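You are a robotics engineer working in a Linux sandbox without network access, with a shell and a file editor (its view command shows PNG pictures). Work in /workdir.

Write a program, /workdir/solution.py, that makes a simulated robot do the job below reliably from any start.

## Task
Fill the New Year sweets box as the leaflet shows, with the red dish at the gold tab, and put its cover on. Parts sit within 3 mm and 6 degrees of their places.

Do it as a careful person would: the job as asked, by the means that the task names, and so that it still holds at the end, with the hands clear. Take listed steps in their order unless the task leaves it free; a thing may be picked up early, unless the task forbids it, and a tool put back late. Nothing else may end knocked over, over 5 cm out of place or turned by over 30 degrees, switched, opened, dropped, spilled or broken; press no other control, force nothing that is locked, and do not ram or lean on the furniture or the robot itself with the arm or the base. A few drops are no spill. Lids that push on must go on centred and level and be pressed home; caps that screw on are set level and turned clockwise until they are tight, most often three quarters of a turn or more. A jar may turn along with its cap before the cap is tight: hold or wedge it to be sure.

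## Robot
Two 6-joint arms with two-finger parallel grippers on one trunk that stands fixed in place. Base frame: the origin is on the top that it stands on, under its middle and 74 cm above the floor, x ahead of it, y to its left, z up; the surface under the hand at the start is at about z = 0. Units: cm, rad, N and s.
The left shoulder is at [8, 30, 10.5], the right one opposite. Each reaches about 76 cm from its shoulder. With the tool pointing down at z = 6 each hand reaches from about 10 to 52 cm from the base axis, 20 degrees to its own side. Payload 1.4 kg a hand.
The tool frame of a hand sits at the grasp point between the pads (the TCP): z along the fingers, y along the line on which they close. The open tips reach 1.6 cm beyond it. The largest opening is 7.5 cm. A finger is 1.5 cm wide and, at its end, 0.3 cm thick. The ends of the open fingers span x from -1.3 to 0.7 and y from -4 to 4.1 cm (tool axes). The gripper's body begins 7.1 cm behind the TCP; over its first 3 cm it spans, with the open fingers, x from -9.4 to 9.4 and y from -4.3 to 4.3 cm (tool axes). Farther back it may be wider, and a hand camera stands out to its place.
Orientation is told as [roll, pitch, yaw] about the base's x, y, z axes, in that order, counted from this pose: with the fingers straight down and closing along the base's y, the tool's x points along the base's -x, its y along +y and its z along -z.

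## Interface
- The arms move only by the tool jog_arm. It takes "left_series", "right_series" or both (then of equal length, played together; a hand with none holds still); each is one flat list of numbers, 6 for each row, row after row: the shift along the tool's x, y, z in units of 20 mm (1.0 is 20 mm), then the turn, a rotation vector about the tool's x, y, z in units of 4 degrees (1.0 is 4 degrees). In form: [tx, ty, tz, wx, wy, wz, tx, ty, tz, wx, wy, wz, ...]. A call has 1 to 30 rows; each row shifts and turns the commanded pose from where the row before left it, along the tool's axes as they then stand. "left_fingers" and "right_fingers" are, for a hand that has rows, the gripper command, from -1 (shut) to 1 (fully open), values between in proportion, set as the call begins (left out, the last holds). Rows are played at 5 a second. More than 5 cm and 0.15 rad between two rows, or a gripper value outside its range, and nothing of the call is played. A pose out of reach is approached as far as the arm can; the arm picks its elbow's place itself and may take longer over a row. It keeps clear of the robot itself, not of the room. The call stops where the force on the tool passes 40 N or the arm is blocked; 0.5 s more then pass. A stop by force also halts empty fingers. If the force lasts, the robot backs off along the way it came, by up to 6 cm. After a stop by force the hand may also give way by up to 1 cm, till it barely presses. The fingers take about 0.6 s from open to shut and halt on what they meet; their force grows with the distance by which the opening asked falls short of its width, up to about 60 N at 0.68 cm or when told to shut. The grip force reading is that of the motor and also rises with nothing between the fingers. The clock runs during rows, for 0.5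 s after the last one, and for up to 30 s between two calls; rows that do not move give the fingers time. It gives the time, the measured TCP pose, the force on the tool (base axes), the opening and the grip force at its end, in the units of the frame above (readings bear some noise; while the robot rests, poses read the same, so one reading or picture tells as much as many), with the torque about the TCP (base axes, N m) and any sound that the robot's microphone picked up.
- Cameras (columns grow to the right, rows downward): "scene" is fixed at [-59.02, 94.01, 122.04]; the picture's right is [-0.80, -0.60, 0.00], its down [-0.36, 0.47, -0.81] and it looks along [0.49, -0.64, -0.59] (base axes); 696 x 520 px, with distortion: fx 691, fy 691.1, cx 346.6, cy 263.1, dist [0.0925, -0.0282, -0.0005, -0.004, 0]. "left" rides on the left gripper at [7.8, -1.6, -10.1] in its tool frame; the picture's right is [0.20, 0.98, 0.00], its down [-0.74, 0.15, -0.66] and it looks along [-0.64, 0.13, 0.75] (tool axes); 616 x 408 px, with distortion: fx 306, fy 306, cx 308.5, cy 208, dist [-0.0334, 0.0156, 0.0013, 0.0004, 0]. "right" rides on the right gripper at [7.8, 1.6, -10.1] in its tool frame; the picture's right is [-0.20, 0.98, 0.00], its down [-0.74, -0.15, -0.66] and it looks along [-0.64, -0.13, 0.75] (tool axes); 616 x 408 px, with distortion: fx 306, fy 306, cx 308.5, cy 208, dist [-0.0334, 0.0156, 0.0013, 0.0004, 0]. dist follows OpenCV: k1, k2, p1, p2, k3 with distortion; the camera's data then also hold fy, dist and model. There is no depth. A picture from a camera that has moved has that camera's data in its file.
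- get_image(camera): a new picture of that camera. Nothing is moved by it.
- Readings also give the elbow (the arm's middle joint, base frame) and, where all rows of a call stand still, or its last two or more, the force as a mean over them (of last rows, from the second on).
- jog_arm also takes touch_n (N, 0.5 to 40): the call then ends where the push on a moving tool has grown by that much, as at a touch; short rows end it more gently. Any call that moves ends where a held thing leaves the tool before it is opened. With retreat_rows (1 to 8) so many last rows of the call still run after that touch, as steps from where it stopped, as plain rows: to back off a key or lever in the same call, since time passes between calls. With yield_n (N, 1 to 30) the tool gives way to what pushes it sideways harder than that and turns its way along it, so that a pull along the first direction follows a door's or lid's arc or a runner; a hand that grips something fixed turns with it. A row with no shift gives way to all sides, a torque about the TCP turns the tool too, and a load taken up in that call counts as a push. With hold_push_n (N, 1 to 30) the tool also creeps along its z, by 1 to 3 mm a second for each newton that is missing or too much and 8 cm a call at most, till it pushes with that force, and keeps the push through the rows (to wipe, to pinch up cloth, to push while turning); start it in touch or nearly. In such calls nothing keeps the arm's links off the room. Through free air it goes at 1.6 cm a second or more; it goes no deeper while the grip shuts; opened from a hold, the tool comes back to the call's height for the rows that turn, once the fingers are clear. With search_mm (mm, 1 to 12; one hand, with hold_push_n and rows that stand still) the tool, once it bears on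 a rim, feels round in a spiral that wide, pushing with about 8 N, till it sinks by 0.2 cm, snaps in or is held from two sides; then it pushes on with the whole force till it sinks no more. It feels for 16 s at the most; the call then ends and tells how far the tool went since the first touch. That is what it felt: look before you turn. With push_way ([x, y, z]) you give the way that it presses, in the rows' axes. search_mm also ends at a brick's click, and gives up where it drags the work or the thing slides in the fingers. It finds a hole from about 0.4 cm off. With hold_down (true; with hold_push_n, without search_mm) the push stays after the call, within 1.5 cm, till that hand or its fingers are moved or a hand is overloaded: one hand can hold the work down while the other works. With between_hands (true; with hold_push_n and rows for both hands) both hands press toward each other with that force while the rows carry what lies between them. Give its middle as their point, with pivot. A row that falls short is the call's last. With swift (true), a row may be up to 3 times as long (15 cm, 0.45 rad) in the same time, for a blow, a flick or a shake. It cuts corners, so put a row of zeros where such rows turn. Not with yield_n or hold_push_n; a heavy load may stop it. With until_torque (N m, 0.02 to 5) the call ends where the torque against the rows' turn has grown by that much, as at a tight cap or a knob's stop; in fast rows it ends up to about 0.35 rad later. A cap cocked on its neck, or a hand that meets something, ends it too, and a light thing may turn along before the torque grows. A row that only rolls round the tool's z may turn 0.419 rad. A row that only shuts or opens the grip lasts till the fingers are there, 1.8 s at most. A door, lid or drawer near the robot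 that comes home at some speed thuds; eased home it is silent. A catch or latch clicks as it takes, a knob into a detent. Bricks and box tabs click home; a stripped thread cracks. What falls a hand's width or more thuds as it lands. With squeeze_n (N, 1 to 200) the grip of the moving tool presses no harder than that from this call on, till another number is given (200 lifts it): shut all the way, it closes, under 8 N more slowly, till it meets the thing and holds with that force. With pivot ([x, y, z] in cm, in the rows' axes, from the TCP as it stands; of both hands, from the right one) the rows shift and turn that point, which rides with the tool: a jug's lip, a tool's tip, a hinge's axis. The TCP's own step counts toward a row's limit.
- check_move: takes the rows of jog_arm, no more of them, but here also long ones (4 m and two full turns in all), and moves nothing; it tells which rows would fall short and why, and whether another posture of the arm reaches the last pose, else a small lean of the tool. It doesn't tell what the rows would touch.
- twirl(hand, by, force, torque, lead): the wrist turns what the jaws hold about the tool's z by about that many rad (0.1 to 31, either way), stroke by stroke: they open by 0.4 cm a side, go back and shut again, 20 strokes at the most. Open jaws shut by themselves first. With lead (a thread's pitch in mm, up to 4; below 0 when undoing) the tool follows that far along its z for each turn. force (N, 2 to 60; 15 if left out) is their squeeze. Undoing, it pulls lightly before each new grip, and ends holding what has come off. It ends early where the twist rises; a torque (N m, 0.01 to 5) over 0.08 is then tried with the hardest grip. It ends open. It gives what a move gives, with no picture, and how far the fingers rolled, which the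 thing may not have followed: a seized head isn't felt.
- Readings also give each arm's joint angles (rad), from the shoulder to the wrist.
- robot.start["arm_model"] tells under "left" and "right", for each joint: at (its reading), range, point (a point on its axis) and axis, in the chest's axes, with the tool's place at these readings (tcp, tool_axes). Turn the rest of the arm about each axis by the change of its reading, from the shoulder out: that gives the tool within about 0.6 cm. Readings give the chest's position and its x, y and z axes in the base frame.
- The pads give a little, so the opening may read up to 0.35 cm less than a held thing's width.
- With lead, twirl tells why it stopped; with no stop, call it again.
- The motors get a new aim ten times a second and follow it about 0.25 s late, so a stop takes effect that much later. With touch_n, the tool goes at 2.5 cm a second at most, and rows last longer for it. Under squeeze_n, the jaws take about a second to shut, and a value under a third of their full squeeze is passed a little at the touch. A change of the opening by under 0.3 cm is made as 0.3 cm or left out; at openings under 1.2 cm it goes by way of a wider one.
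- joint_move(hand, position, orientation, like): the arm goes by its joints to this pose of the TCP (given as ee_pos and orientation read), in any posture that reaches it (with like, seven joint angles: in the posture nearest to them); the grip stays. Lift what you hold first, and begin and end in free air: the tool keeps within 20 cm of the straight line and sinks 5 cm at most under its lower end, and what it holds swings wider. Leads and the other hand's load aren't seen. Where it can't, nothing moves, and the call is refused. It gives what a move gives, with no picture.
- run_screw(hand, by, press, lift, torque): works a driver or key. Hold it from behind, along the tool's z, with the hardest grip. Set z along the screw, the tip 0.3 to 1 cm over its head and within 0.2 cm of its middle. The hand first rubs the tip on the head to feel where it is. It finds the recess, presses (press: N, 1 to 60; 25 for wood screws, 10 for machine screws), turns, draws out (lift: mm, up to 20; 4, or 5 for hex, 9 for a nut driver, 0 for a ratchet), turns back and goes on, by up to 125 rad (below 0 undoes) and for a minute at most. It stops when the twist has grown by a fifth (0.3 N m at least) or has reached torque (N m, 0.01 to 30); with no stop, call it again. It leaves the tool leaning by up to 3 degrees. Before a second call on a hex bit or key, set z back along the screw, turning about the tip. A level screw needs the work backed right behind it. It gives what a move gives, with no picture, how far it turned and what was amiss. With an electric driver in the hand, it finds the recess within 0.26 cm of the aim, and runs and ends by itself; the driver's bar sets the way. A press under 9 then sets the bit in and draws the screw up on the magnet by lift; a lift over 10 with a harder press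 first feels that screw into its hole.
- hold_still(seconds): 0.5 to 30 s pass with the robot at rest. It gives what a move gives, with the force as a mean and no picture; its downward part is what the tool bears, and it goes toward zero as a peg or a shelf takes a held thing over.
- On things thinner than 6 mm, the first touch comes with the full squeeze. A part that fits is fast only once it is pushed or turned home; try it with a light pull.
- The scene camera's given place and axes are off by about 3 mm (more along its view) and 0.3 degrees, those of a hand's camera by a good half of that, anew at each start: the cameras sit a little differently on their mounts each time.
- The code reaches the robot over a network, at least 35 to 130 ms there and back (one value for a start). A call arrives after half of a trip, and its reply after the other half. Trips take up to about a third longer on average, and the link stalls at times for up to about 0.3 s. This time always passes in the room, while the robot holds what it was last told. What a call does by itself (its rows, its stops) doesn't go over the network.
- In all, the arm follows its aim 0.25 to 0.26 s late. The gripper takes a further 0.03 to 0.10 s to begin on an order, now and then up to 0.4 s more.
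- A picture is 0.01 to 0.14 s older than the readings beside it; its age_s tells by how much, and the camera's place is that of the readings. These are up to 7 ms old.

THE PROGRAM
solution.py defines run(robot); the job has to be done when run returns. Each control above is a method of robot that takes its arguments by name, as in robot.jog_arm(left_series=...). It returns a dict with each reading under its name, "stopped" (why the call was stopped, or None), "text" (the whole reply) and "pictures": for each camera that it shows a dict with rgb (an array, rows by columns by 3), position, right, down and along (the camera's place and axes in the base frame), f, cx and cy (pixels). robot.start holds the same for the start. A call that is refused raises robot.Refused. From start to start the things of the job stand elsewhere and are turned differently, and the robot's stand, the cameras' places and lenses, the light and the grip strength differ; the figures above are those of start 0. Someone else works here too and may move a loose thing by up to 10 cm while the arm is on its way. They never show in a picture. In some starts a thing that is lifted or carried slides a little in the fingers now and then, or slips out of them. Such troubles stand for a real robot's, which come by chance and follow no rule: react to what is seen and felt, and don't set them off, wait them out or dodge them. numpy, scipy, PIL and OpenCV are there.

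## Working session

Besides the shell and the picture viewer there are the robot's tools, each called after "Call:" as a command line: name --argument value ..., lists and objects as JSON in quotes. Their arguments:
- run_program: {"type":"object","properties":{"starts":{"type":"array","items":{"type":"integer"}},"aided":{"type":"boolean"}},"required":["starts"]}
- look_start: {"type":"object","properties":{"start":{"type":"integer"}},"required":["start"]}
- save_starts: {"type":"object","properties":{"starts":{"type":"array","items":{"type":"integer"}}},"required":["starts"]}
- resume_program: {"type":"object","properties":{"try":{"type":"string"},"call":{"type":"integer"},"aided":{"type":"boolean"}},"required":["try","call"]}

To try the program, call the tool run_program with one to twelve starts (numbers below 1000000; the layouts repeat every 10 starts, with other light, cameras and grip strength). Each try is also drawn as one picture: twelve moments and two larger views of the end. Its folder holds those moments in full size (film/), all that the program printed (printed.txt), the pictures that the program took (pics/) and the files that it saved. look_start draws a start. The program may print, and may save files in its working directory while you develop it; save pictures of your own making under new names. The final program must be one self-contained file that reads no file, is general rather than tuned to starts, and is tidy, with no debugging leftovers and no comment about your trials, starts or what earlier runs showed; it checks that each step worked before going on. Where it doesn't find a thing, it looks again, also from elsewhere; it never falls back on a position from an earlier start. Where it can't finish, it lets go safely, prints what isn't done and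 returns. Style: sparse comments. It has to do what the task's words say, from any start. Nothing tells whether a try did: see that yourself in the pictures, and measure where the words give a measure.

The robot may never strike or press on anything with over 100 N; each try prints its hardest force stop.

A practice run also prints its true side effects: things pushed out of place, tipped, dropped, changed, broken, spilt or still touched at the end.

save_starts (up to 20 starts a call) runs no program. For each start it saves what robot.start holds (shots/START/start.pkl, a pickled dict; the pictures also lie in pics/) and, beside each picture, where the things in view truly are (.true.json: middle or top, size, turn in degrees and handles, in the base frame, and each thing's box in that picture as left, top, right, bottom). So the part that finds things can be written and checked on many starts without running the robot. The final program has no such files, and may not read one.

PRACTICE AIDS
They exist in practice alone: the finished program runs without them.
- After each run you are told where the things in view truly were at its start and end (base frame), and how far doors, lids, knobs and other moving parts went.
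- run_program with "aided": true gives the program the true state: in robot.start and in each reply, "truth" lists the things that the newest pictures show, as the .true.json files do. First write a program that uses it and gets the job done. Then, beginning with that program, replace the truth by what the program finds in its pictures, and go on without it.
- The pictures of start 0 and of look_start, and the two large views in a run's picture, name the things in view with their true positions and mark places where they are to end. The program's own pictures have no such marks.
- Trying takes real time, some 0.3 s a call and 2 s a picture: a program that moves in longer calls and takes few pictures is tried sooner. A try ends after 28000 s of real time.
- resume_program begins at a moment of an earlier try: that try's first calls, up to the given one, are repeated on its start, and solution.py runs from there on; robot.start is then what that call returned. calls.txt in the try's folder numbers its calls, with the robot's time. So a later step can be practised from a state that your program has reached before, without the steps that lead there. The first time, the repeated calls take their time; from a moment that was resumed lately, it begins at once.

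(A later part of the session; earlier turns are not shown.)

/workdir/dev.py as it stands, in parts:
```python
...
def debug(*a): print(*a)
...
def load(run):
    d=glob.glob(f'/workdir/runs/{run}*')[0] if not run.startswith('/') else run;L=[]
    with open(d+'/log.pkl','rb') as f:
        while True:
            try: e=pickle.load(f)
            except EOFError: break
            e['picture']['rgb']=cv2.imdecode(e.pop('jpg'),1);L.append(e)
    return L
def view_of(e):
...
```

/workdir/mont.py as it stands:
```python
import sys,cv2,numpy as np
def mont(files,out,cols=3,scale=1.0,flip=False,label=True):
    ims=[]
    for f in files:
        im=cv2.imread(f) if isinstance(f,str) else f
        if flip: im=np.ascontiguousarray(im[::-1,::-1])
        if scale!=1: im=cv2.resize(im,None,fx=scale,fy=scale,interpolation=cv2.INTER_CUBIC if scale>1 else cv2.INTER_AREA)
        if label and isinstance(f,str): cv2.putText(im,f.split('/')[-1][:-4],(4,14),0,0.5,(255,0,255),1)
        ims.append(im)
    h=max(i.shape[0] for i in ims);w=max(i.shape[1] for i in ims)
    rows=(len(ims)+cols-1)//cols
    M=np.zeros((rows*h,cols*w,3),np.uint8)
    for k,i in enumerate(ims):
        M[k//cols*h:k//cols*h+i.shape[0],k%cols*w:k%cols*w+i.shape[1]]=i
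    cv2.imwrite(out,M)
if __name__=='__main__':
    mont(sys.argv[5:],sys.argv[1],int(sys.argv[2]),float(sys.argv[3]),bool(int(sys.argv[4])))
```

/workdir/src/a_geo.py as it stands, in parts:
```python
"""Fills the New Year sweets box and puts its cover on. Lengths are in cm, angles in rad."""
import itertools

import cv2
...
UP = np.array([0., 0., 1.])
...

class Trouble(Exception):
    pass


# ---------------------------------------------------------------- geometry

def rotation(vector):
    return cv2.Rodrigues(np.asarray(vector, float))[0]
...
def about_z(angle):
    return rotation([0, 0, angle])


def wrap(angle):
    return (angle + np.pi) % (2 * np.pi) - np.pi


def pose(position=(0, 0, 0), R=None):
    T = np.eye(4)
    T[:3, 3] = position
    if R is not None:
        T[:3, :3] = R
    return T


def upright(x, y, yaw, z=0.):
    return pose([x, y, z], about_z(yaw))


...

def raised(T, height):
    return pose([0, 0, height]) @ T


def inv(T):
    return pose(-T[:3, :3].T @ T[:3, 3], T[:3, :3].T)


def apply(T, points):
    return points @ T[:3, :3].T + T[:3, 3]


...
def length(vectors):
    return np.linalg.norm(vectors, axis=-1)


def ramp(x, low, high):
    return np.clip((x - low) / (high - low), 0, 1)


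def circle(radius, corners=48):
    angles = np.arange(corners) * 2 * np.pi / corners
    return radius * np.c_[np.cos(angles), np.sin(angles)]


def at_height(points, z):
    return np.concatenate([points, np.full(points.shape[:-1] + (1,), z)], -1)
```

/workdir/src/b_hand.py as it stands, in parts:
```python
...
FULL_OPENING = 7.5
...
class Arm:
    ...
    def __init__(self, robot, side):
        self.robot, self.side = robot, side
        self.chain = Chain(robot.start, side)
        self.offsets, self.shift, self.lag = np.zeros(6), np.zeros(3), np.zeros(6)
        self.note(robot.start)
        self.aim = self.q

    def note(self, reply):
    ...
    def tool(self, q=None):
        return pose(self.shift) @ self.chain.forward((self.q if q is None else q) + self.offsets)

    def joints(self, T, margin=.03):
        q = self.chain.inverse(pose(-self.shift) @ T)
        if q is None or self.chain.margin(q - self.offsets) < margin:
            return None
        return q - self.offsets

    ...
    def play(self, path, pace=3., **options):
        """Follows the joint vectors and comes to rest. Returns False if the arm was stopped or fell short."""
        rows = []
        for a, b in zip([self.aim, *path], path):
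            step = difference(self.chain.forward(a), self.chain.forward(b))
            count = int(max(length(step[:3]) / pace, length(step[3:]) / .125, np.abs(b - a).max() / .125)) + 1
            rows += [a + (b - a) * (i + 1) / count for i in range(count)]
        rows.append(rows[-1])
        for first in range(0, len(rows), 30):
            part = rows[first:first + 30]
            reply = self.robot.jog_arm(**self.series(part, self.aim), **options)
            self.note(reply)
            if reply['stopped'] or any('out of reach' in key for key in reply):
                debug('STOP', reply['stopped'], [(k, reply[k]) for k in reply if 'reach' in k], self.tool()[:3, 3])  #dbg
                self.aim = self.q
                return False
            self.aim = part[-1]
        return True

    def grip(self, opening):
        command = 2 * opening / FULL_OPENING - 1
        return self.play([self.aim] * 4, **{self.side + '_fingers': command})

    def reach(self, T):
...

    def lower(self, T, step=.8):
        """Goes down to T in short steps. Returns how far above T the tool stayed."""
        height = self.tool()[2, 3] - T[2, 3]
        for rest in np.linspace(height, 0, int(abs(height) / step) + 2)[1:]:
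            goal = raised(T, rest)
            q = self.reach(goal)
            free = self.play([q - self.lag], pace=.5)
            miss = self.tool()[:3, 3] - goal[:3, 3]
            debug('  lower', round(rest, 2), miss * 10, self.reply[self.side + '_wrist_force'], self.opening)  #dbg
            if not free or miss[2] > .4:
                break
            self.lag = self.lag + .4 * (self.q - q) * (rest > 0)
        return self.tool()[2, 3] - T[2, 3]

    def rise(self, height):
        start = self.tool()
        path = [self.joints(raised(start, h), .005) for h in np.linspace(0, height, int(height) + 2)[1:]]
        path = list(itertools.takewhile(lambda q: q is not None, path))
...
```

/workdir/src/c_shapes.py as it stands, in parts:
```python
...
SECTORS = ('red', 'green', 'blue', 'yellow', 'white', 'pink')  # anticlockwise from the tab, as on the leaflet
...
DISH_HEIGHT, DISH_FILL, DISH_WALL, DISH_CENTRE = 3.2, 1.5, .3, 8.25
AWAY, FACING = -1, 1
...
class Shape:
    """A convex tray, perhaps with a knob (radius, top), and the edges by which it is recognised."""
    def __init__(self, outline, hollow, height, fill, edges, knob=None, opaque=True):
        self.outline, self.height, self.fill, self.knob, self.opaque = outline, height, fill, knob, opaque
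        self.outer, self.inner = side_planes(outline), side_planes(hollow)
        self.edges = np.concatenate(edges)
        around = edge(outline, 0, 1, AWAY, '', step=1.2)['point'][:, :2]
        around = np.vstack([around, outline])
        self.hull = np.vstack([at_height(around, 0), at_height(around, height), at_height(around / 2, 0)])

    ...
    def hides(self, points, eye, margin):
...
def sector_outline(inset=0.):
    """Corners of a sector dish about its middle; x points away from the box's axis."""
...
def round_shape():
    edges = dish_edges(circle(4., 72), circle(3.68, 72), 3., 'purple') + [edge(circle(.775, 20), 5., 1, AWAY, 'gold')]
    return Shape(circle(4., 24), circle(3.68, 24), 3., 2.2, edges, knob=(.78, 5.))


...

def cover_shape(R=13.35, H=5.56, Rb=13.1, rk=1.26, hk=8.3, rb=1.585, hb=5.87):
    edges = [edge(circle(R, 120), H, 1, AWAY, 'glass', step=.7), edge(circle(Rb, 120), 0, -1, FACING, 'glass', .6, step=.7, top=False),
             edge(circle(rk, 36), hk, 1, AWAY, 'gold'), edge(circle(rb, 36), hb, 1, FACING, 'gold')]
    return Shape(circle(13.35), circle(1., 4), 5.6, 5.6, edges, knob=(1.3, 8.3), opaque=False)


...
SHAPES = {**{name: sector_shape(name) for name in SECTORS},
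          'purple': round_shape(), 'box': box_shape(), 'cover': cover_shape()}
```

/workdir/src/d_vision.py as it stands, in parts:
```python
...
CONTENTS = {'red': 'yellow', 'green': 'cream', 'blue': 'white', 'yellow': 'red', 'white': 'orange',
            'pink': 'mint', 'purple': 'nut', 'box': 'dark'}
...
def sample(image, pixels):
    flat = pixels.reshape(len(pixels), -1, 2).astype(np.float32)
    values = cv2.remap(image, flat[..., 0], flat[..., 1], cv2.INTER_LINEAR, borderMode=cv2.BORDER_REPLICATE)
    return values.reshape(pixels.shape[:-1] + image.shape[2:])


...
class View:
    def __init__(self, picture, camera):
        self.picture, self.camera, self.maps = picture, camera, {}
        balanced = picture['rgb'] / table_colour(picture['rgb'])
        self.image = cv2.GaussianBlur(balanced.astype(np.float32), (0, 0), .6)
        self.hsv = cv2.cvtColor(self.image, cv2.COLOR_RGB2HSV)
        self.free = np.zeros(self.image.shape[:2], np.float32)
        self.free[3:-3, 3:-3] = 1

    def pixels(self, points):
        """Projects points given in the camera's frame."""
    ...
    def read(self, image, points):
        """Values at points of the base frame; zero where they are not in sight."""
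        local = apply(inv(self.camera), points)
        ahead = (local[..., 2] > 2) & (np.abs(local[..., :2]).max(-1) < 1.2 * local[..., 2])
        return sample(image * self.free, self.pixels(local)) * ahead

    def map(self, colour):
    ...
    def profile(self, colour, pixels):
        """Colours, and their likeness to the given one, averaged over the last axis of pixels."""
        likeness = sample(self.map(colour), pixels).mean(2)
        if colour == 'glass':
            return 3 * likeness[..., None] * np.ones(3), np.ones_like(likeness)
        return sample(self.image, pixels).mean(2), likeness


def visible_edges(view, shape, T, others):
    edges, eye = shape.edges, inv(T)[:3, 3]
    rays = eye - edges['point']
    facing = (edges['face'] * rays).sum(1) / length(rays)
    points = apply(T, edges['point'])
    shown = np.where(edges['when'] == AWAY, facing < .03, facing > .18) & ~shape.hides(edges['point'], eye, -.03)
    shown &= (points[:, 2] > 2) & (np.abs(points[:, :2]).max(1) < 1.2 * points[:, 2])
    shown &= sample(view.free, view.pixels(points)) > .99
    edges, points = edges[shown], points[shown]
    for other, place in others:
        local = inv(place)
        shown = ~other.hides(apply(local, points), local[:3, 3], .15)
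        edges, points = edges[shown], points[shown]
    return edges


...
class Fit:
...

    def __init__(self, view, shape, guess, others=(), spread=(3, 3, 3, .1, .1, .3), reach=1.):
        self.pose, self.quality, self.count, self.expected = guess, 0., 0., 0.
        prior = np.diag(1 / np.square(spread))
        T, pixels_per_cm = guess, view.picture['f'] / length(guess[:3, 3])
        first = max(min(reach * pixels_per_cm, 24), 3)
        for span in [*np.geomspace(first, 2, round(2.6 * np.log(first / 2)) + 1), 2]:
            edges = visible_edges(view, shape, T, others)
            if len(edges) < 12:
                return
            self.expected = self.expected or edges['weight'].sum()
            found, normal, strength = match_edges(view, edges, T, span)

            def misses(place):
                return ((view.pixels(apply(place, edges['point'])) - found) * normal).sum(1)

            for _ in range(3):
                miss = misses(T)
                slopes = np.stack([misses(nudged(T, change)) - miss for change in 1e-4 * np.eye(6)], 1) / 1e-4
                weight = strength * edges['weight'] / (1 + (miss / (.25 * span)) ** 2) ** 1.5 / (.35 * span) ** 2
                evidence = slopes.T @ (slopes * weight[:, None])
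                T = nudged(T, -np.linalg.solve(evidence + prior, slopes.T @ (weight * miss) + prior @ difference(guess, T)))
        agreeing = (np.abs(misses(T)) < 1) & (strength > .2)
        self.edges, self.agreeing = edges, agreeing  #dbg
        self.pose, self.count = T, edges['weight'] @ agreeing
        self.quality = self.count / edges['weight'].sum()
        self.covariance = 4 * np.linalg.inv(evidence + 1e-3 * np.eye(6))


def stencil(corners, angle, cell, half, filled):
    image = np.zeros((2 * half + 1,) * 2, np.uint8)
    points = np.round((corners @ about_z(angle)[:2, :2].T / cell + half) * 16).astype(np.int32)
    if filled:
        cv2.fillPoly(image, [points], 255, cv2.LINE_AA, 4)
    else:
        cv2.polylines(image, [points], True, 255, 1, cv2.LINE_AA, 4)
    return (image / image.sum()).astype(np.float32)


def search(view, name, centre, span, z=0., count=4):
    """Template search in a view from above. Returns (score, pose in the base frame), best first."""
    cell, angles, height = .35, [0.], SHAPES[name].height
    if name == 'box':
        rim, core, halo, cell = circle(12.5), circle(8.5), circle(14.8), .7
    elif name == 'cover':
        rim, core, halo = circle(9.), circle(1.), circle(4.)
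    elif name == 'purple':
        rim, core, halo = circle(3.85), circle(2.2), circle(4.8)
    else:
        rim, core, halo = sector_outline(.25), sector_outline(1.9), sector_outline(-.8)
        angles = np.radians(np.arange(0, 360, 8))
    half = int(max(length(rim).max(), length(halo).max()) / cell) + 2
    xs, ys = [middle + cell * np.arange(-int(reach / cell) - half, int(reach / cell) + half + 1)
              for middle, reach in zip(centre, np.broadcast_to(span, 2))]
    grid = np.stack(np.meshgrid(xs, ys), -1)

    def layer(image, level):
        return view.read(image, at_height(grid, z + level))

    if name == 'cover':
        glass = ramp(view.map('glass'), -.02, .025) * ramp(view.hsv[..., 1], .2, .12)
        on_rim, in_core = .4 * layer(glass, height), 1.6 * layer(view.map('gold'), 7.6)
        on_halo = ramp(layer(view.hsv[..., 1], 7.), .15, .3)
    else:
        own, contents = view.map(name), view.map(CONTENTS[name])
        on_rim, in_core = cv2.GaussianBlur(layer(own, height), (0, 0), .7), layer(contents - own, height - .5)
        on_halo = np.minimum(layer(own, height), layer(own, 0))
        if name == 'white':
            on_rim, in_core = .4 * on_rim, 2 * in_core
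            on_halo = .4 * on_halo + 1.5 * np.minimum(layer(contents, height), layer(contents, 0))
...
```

View /tmp/a.png

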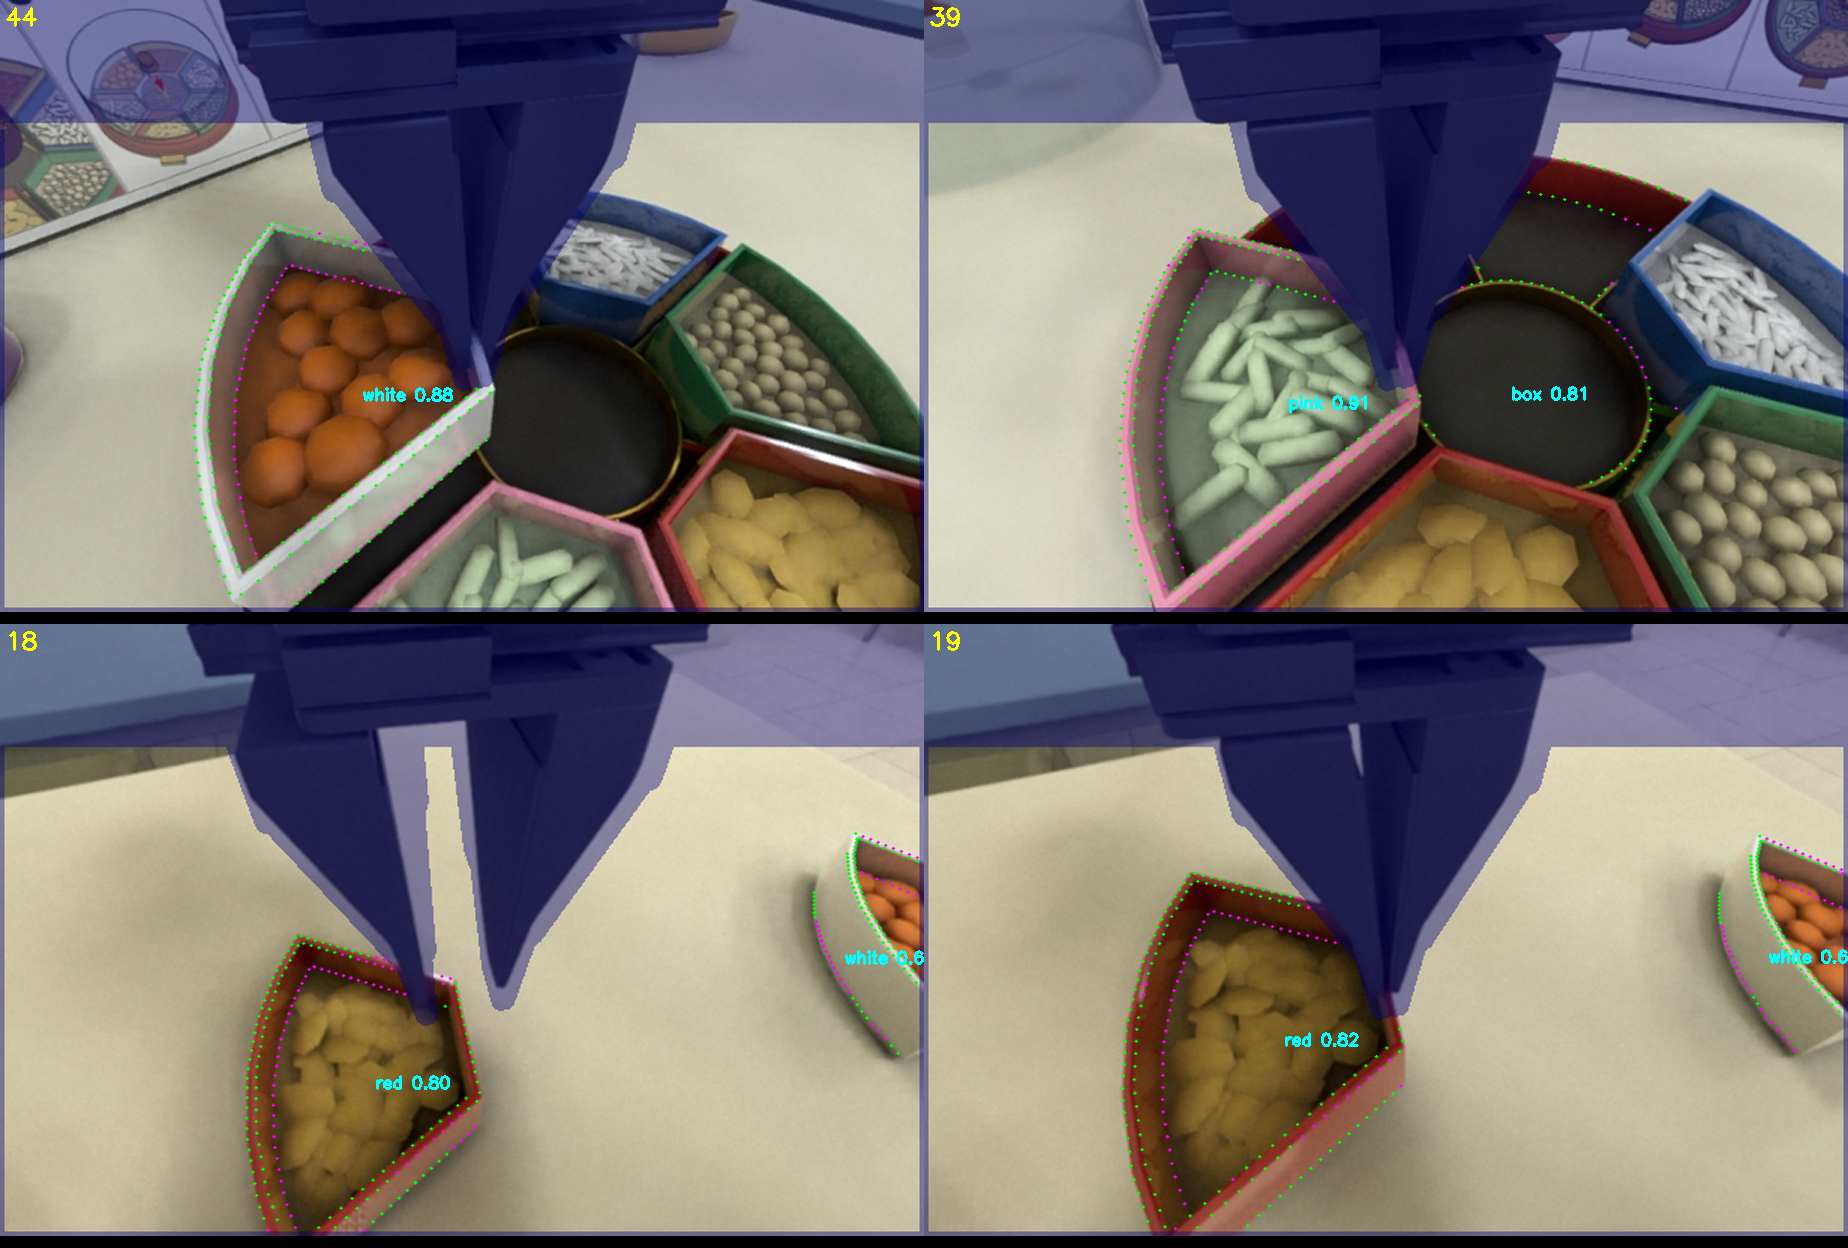

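View /workdir/runs/010_start0/film.png

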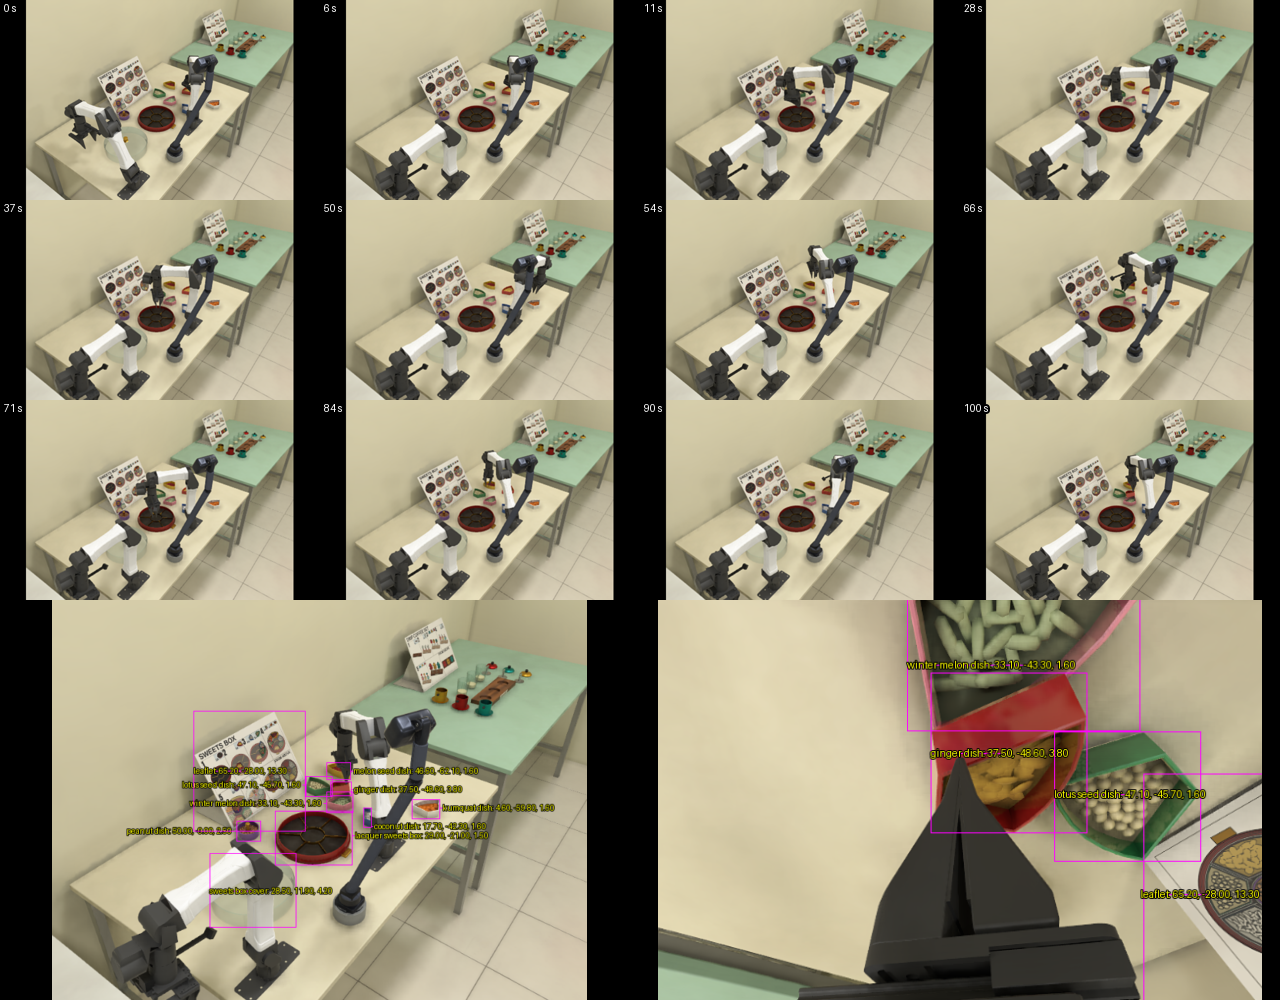

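```bash
cd /workdir && cp -r src old/src_v1 && python3 - <<'E'
def sub(path, *pairs):
    s=open(path).read()
    for a,b in pairs:
        assert s.count(a)==1,(path,a,s.count(a))
        s=s.replace(a,b)
    open(path,'w').write(s)

sub('src/a_geo.py',
('''class Trouble(Exception):
    pass
''','''class Trouble(Exception):
    """A step did not work."""


class Slipped(Trouble):
    """The held thing has left the fingers."""
'''),
('''def raised(T, height):
    return pose([0, 0, height]) @ T
''','''def raised(T, height, way=UP):
    return pose(height * way) @ T
'''),
('import itertools\n','import functools\nimport itertools\n'))

sub('src/b_hand.py',
('''        self.note(robot.start)
        self.aim = self.q
''','''        self.note(robot.start)
        self.aim, self.gripping = self.q, False
'''),
('''            if reply['stopped'] or any('out of reach' in key for key in reply):
                debug('STOP', reply['stopped'], [(k, reply[k]) for k in reply if 'reach' in k], self.tool()[:3, 3])  #dbg
                self.aim = self.q
                return False
            self.aim = part[-1]
        return True

    def grip(self, opening):
        command = 2 * opening / FULL_OPENING - 1
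        return self.play([self.aim] * 4, **{self.side + '_fingers': command})
''','''            stopped = reply['stopped'] or any('out of reach' in key for key in reply)
            self.aim = self.q if stopped else part[-1]
            if stopped: debug('STOP', reply['stopped'], [(k, reply[k]) for k in reply if 'reach' in k], self.tool()[:3, 3], self.opening)  #dbg
            if self.gripping and (self.opening < .08 or 'left the tool' in (reply['stopped'] or '')):
                raise Slipped('it has slipped out of the fingers')
            if stopped:
                return False
        return True

    def grip(self, opening):
        self.gripping = False
        if abs(opening - self.opening) > .15:
            self.play([self.aim] * 4, **{self.side + '_fingers': 2 * opening / FULL_OPENING - 1})
        self.gripping = opening == 0
'''),
('''    def lower(self, T, step=.8):
        """Goes down to T in short steps. Returns how far above T the tool stayed."""
        height = self.tool()[2, 3] - T[2, 3]
        for rest in np.linspace(height, 0, int(abs(height) / step) + 2)[1:]:
            goal = raised(T, rest)
''','''    def lower(self, T, step=.8, way=UP):
        """Goes down to T in short steps. Returns how far above T the tool stayed."""
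        height = (self.tool() - T)[:3, 3] @ way
        for rest in np.linspace(height, 0, int(abs(height) / step) + 2)[1:]:
            goal = raised(T, rest, way)
'''),
('''        return self.tool()[2, 3] - T[2, 3]

    def rise(self, height):
        start = self.tool()
        path = [self.joints(raised(start, h), .005)''','''        return (self.tool() - T)[:3, 3] @ way

    def rise(self, height, way=UP):
        start = self.tool()
        path = [self.joints(raised(start, h, way), .005)'''))

sub('src/c_shapes.py',
('''        self.edges = np.concatenate(edges)
''','''        self.edges = np.concatenate(edges)
        self.rim = self.edges[self.edges['point'][:, 2] >= height]
        self.sweets = at_height(np.vstack([hollow * share for share in (.3, .5, .7)]), fill + .3)
'''),
('''def cover_shape(R=13.35, H=5.56, Rb=13.1, rk=1.26, hk=8.3, rb=1.585, hb=5.87):''','''def cover_shape(R=13.35, H=5.56, Rb=13.1, rk=1.26, hk=8.3, rb=1.585, hb=5.87):'''),
("return Shape(circle(4., 24), circle(3.68, 24), 3., 2.2, edges, knob=(.78, 5.))","return Shape(circle(4., 24), circle(3.68, 24), 3., DISH_FILL, edges, knob=(.78, 5.))"))

sub('src/d_vision.py',
('''        self.free = np.zeros(self.image.shape[:2], np.float32)
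''','''        self.glare = (ramp(picture['rgb'].min(2), 200, 235) * ramp(self.image.min(2), 1.1, 1.25)).astype(np.float32)
        self.free = np.zeros(self.image.shape[:2], np.float32)
'''),
('''        return sample(self.image, pixels).mean(2), likeness
''','''        return sample(self.image, pixels).mean(2), np.maximum(likeness, sample(self.glare, pixels).mean(2))
'''),
('''def visible_edges(view, shape, T, others):
    edges, eye = shape.edges, inv(T)[:3, 3]
    rays = eye - edges['point']
    facing = (edges['face'] * rays).sum(1) / length(rays)
    points = apply(T, edges['point'])
    shown = np.where(edges['when'] == AWAY, facing < .03, facing > .18) & ~shape.hides(edges['point'], eye, -.03)
    shown &= (points[:, 2] > 2) & (np.abs(points[:, :2]).max(1) < 1.2 * points[:, 2])
    shown &= sample(view.free, view.pixels(points)) > .99
    edges, points = edges[shown], points[shown]
    for other, place in others:
        local = inv(place)
        shown = ~other.hides(apply(local, points), local[:3, 3], .15)
        edges, points = edges[shown], points[shown]
    return edges
''','''def in_sight(view, shape, T, own_points, others):
    """Which of the shape's points show; T and the others' poses are in the camera's frame."""
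    points = apply(T, own_points)
    shown = (points[:, 2] > 2) & (np.abs(points[:, :2]).max(1) < 1.2 * points[:, 2])
    shown &= (sample(view.free, view.pixels(points)) > .99) & ~shape.hides(own_points, inv(T)[:3, 3], -.03)
    for other, place in others:
        if other is not shape and shown.any():
            local = inv(place)
            shown[shown] = ~other.hides(apply(local, points[shown]), local[:3, 3], .15)
    return shown


def visible_edges(view, parts, T, others):
    """The edges that show of parts (shape, its edges, its pose on the whole), in the frame of the whole."""
    others, found = [*others, *[(shape, T @ place) for shape, _, place in parts]], []
    for shape, edges, place in parts:
        rays = inv(T @ place)[:3, 3] - edges['point']
        facing = (edges['face'] * rays).sum(1) / length(rays)
        edges = edges[np.where(edges['when'] == AWAY, facing < .03, facing > .18)]
        edges = edges[in_sight(view, shape, T @ place, edges['point'], others)]
        edges['point'] = apply(place, edges['point'])
        edges['along'], edges['into'] = edges['along'] @ place[:3, :3].T, edges['into'] @ place[:3, :3].T
        found.append(edges)
    return np.concatenate(found)
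'''),
('''    def __init__(self, view, shape, guess, others=(), spread=(3, 3, 3, .1, .1, .3), reach=1.):''','''    def __init__(self, view, parts, guess, others, spread, reach):'''),
("edges = visible_edges(view, shape, T, others)","edges = visible_edges(view, parts, T, others)"))
s=open('src/d_vision.py').read()
i=s.index('def stencil(')
s=s[:i]+'''def stencil(corners, angle, cell, half, filled):
    image = np.zeros((2 * half + 1,) * 2, np.uint8)
    points = np.round((corners @ about_z(angle)[:2, :2].T / cell + half) * 16).astype(np.int32)
    if filled:
        cv2.fillPoly(image, [points], 255, cv2.LINE_AA, 4)
    else:
        cv2.polylines(image, [points], True, 255, 1, cv2.LINE_AA, 4)
    return (image / image.sum()).astype(np.float32)


@functools.cache
def templates(name):
    """Cell size, half width in cells, and for each angle the stencils of rim, core and surroundings."""
    cell, angles = .7 if name == 'box' else .35, [0.]
    if name in SECTORS:
        lines, angles = [sector_outline(inset) for inset in (.25, 1.9, -.8)], np.radians(np.arange(0, 360, 8))
    else:
        lines = [circle(radius) for radius in {'box': (12.5, 8.5, 14.8), 'cover': (9, 1, 4), 'purple': (3.85, 2.2, 4.8)}[name]]
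    half = int(length(np.vstack(lines)).max() / cell) + 2
    return cell, half, {angle: [stencil(line, angle, cell, half, i == 1) for i, line in enumerate(lines)] for angle in angles}


def search(view, name, frame, span):
    """Template search for a thing that stands on the frame's plane. Returns (score, pose), best first."""
    (cell, half, stencils), height = templates(name), SHAPES[name].height
    xs, ys = [cell * np.arange(-int(reach / cell) - half, int(reach / cell) + half + 1) for reach in np.broadcast_to(span, 2)]
    grid = np.stack(np.meshgrid(xs, ys), -1)

    def layer(image, level):
        return view.read(image, apply(frame, at_height(grid, level)))

    if name == 'cover':
        glass = ramp(view.map('glass'), -.02, .025) * ramp(view.hsv[..., 1], .2, .12)
        on_rim, in_core = .4 * layer(glass, height), 1.6 * layer(view.map('gold'), 7.6)
        on_halo = ramp(layer(view.hsv[..., 1], 7.), .15, .3)
    else:
        own, contents = view.map(name), view.map(CONTENTS[name])
        on_rim, in_core = cv2.GaussianBlur(layer(own, height), (0, 0), .7), layer(contents - own, height - .5)
        on_halo = np.minimum(layer(own, height), layer(own, 0))
        if name == 'white':
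            on_rim, in_core = .4 * on_rim, 2 * in_core
            on_halo = .4 * on_halo + 1.5 * np.minimum(layer(contents, height), layer(contents, 0))
        on_rim = on_rim + .25 * (1 - layer(view.free, height))
    layers, peaks, kept = [image.astype(np.float32) for image in (on_rim, in_core / 2, -on_halo)], [], []
    for angle, three in stencils.items():
        score = sum(cv2.matchTemplate(image, one, cv2.TM_CCORR) for image, one in zip(layers, three))
        row, column = np.unravel_index(score.argmax(), score.shape)
        peaks.append((float(score[row, column]), xs[column + half], ys[row + half], angle))
    for score, x, y, angle in sorted(peaks, reverse=True):
        if all(abs(wrap(angle - a)) > .5 or np.hypot(x - u, y - v) > 3 for _, u, v, a in kept):
            kept.append((score, x, y, angle))
    return [(score, frame @ upright(x, y, angle)) for score, x, y, angle in kept[:4]]
'''
open('src/d_vision.py','w').write(s)
E
cat > t3.py <<'E'
# contents share for logged fits
from dev import *
import collections
R=collections.defaultdict(list)
for run in sys.argv[1:]:
    for i,e in enumerate(load(run)):
        if not e['fits']: continue
        v=view_of(e);loc=inv(v.camera)
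        for n,(P,q,c,x) in e['fits'].items():
            if n in('box','cover'): continue
            others=[(SHAPES[o],loc@T) for o,T in e['poses'].items() if o!=n and o in e['sure']]
            S=SHAPES[n];sh=in_sight(v,S,P,S.sweets,others)
            val=sample(v.map(CONTENTS[n]),v.pixels(apply(P,S.sweets)))
            R[n].append((round(float(val[sh].mean()),2) if sh.any() else -1,int(sh.sum()),run,i))
for n,r in R.items(): print(n,len(r),sorted(r)[:9],np.median([x[0] for x in r]))
E
python3 t3.py 010_start0 010_start1 010_start3 008_start2
```

```text
purple 7 [(0.74, 54, '010_start3', 4), (0.91, 64, '010_start0', 16), (0.93, 61, '010_start1', 4), (0.96, 55, '008_start2', 4), (0.96, 67, '010_start0', 17), (0.98, 66, '010_start0', 4), (0.99, 60, '010_start3', 5)] 0.96
green 26 [(0.47, 14, '008_start2', 5), (0.81, 21, '010_start1', 5), (0.83, 21, '010_start0', 5), (0.89, 21, '010_start1', 19), (0.9, 20, '010_start1', 20), (0.92, 20, '010_start1', 17), (0.92, 21, '010_start1', 26), (0.92, 27, '010_start0', 14), (0.93, 23, '010_start1', 7)] 0.97
red 18 [(-1, 0, '010_start1', 15), (0.0, 24, '010_start3', 4), (0.67, 26, '010_start1', 14), (0.68, 25, '010_start1', 16), (0.68, 26, '010_start1', 11), (0.69, 26, '010_start1', 13), (0.7, 26, '010_start1', 12), (0.79, 26, '008_start2', 6), (0.81, 15, '010_start0', 8)] 0.815
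pink 27 [(0.71, 27, '010_start1', 27), (0.72, 22, '010_start3', 4), (0.8, 27, '010_start1', 28), (0.88, 11, '010_start3', 8), (0.92, 27, '010_start1', 37), (0.92, 27, '010_start1', 38), (0.92, 27, '010_start1', 39), (0.93, 22, '010_start0', 14), (0.93, 26, '010_start1', 41)] 0.98
white 22 [(-1, 0, '010_start1', 29), (-1, 0, '010_start1', 34), (0.89, 8, '010_start0', 10), (0.89, 8, '010_start0', 12), (0.89, 9, '010_start1', 36), (0.91, 17, '008_start2', 6), (0.91, 19, '010_start0', 15), (0.91, 22, '010_start3', 9), (0.92, 26, '010_start0', 7)] 0.935
yellow 9 [(0.87, 19, '008_start2', 6), (0.9, 7, '010_start1', 35), (0.98, 13, '010_start1', 6), (0.98, 14, '010_start0', 14), (0.99, 7, '010_start1', 36), (0.99, 27, '010_start0', 8), (1.0, 3, '010_start1', 9), (1.0, 5, '010_start1', 10), (1.0, 22, '010_start3', 10)] 0.99
blue 19 [(-1, 0, '010_start1', 25), (0.62, 19, '010_start0', 13), (0.68, 27, '010_start1', 18), (0.75, 27, '010_start1', 19), (0.76, 27, '010_start1', 20), (0.76, 27, '010_start1', 22), (0.77, 27, '010_start1', 21), (0.78, 26, '010_start1', 23), (0.78, 26, '010_start1', 24)] 0.82
```

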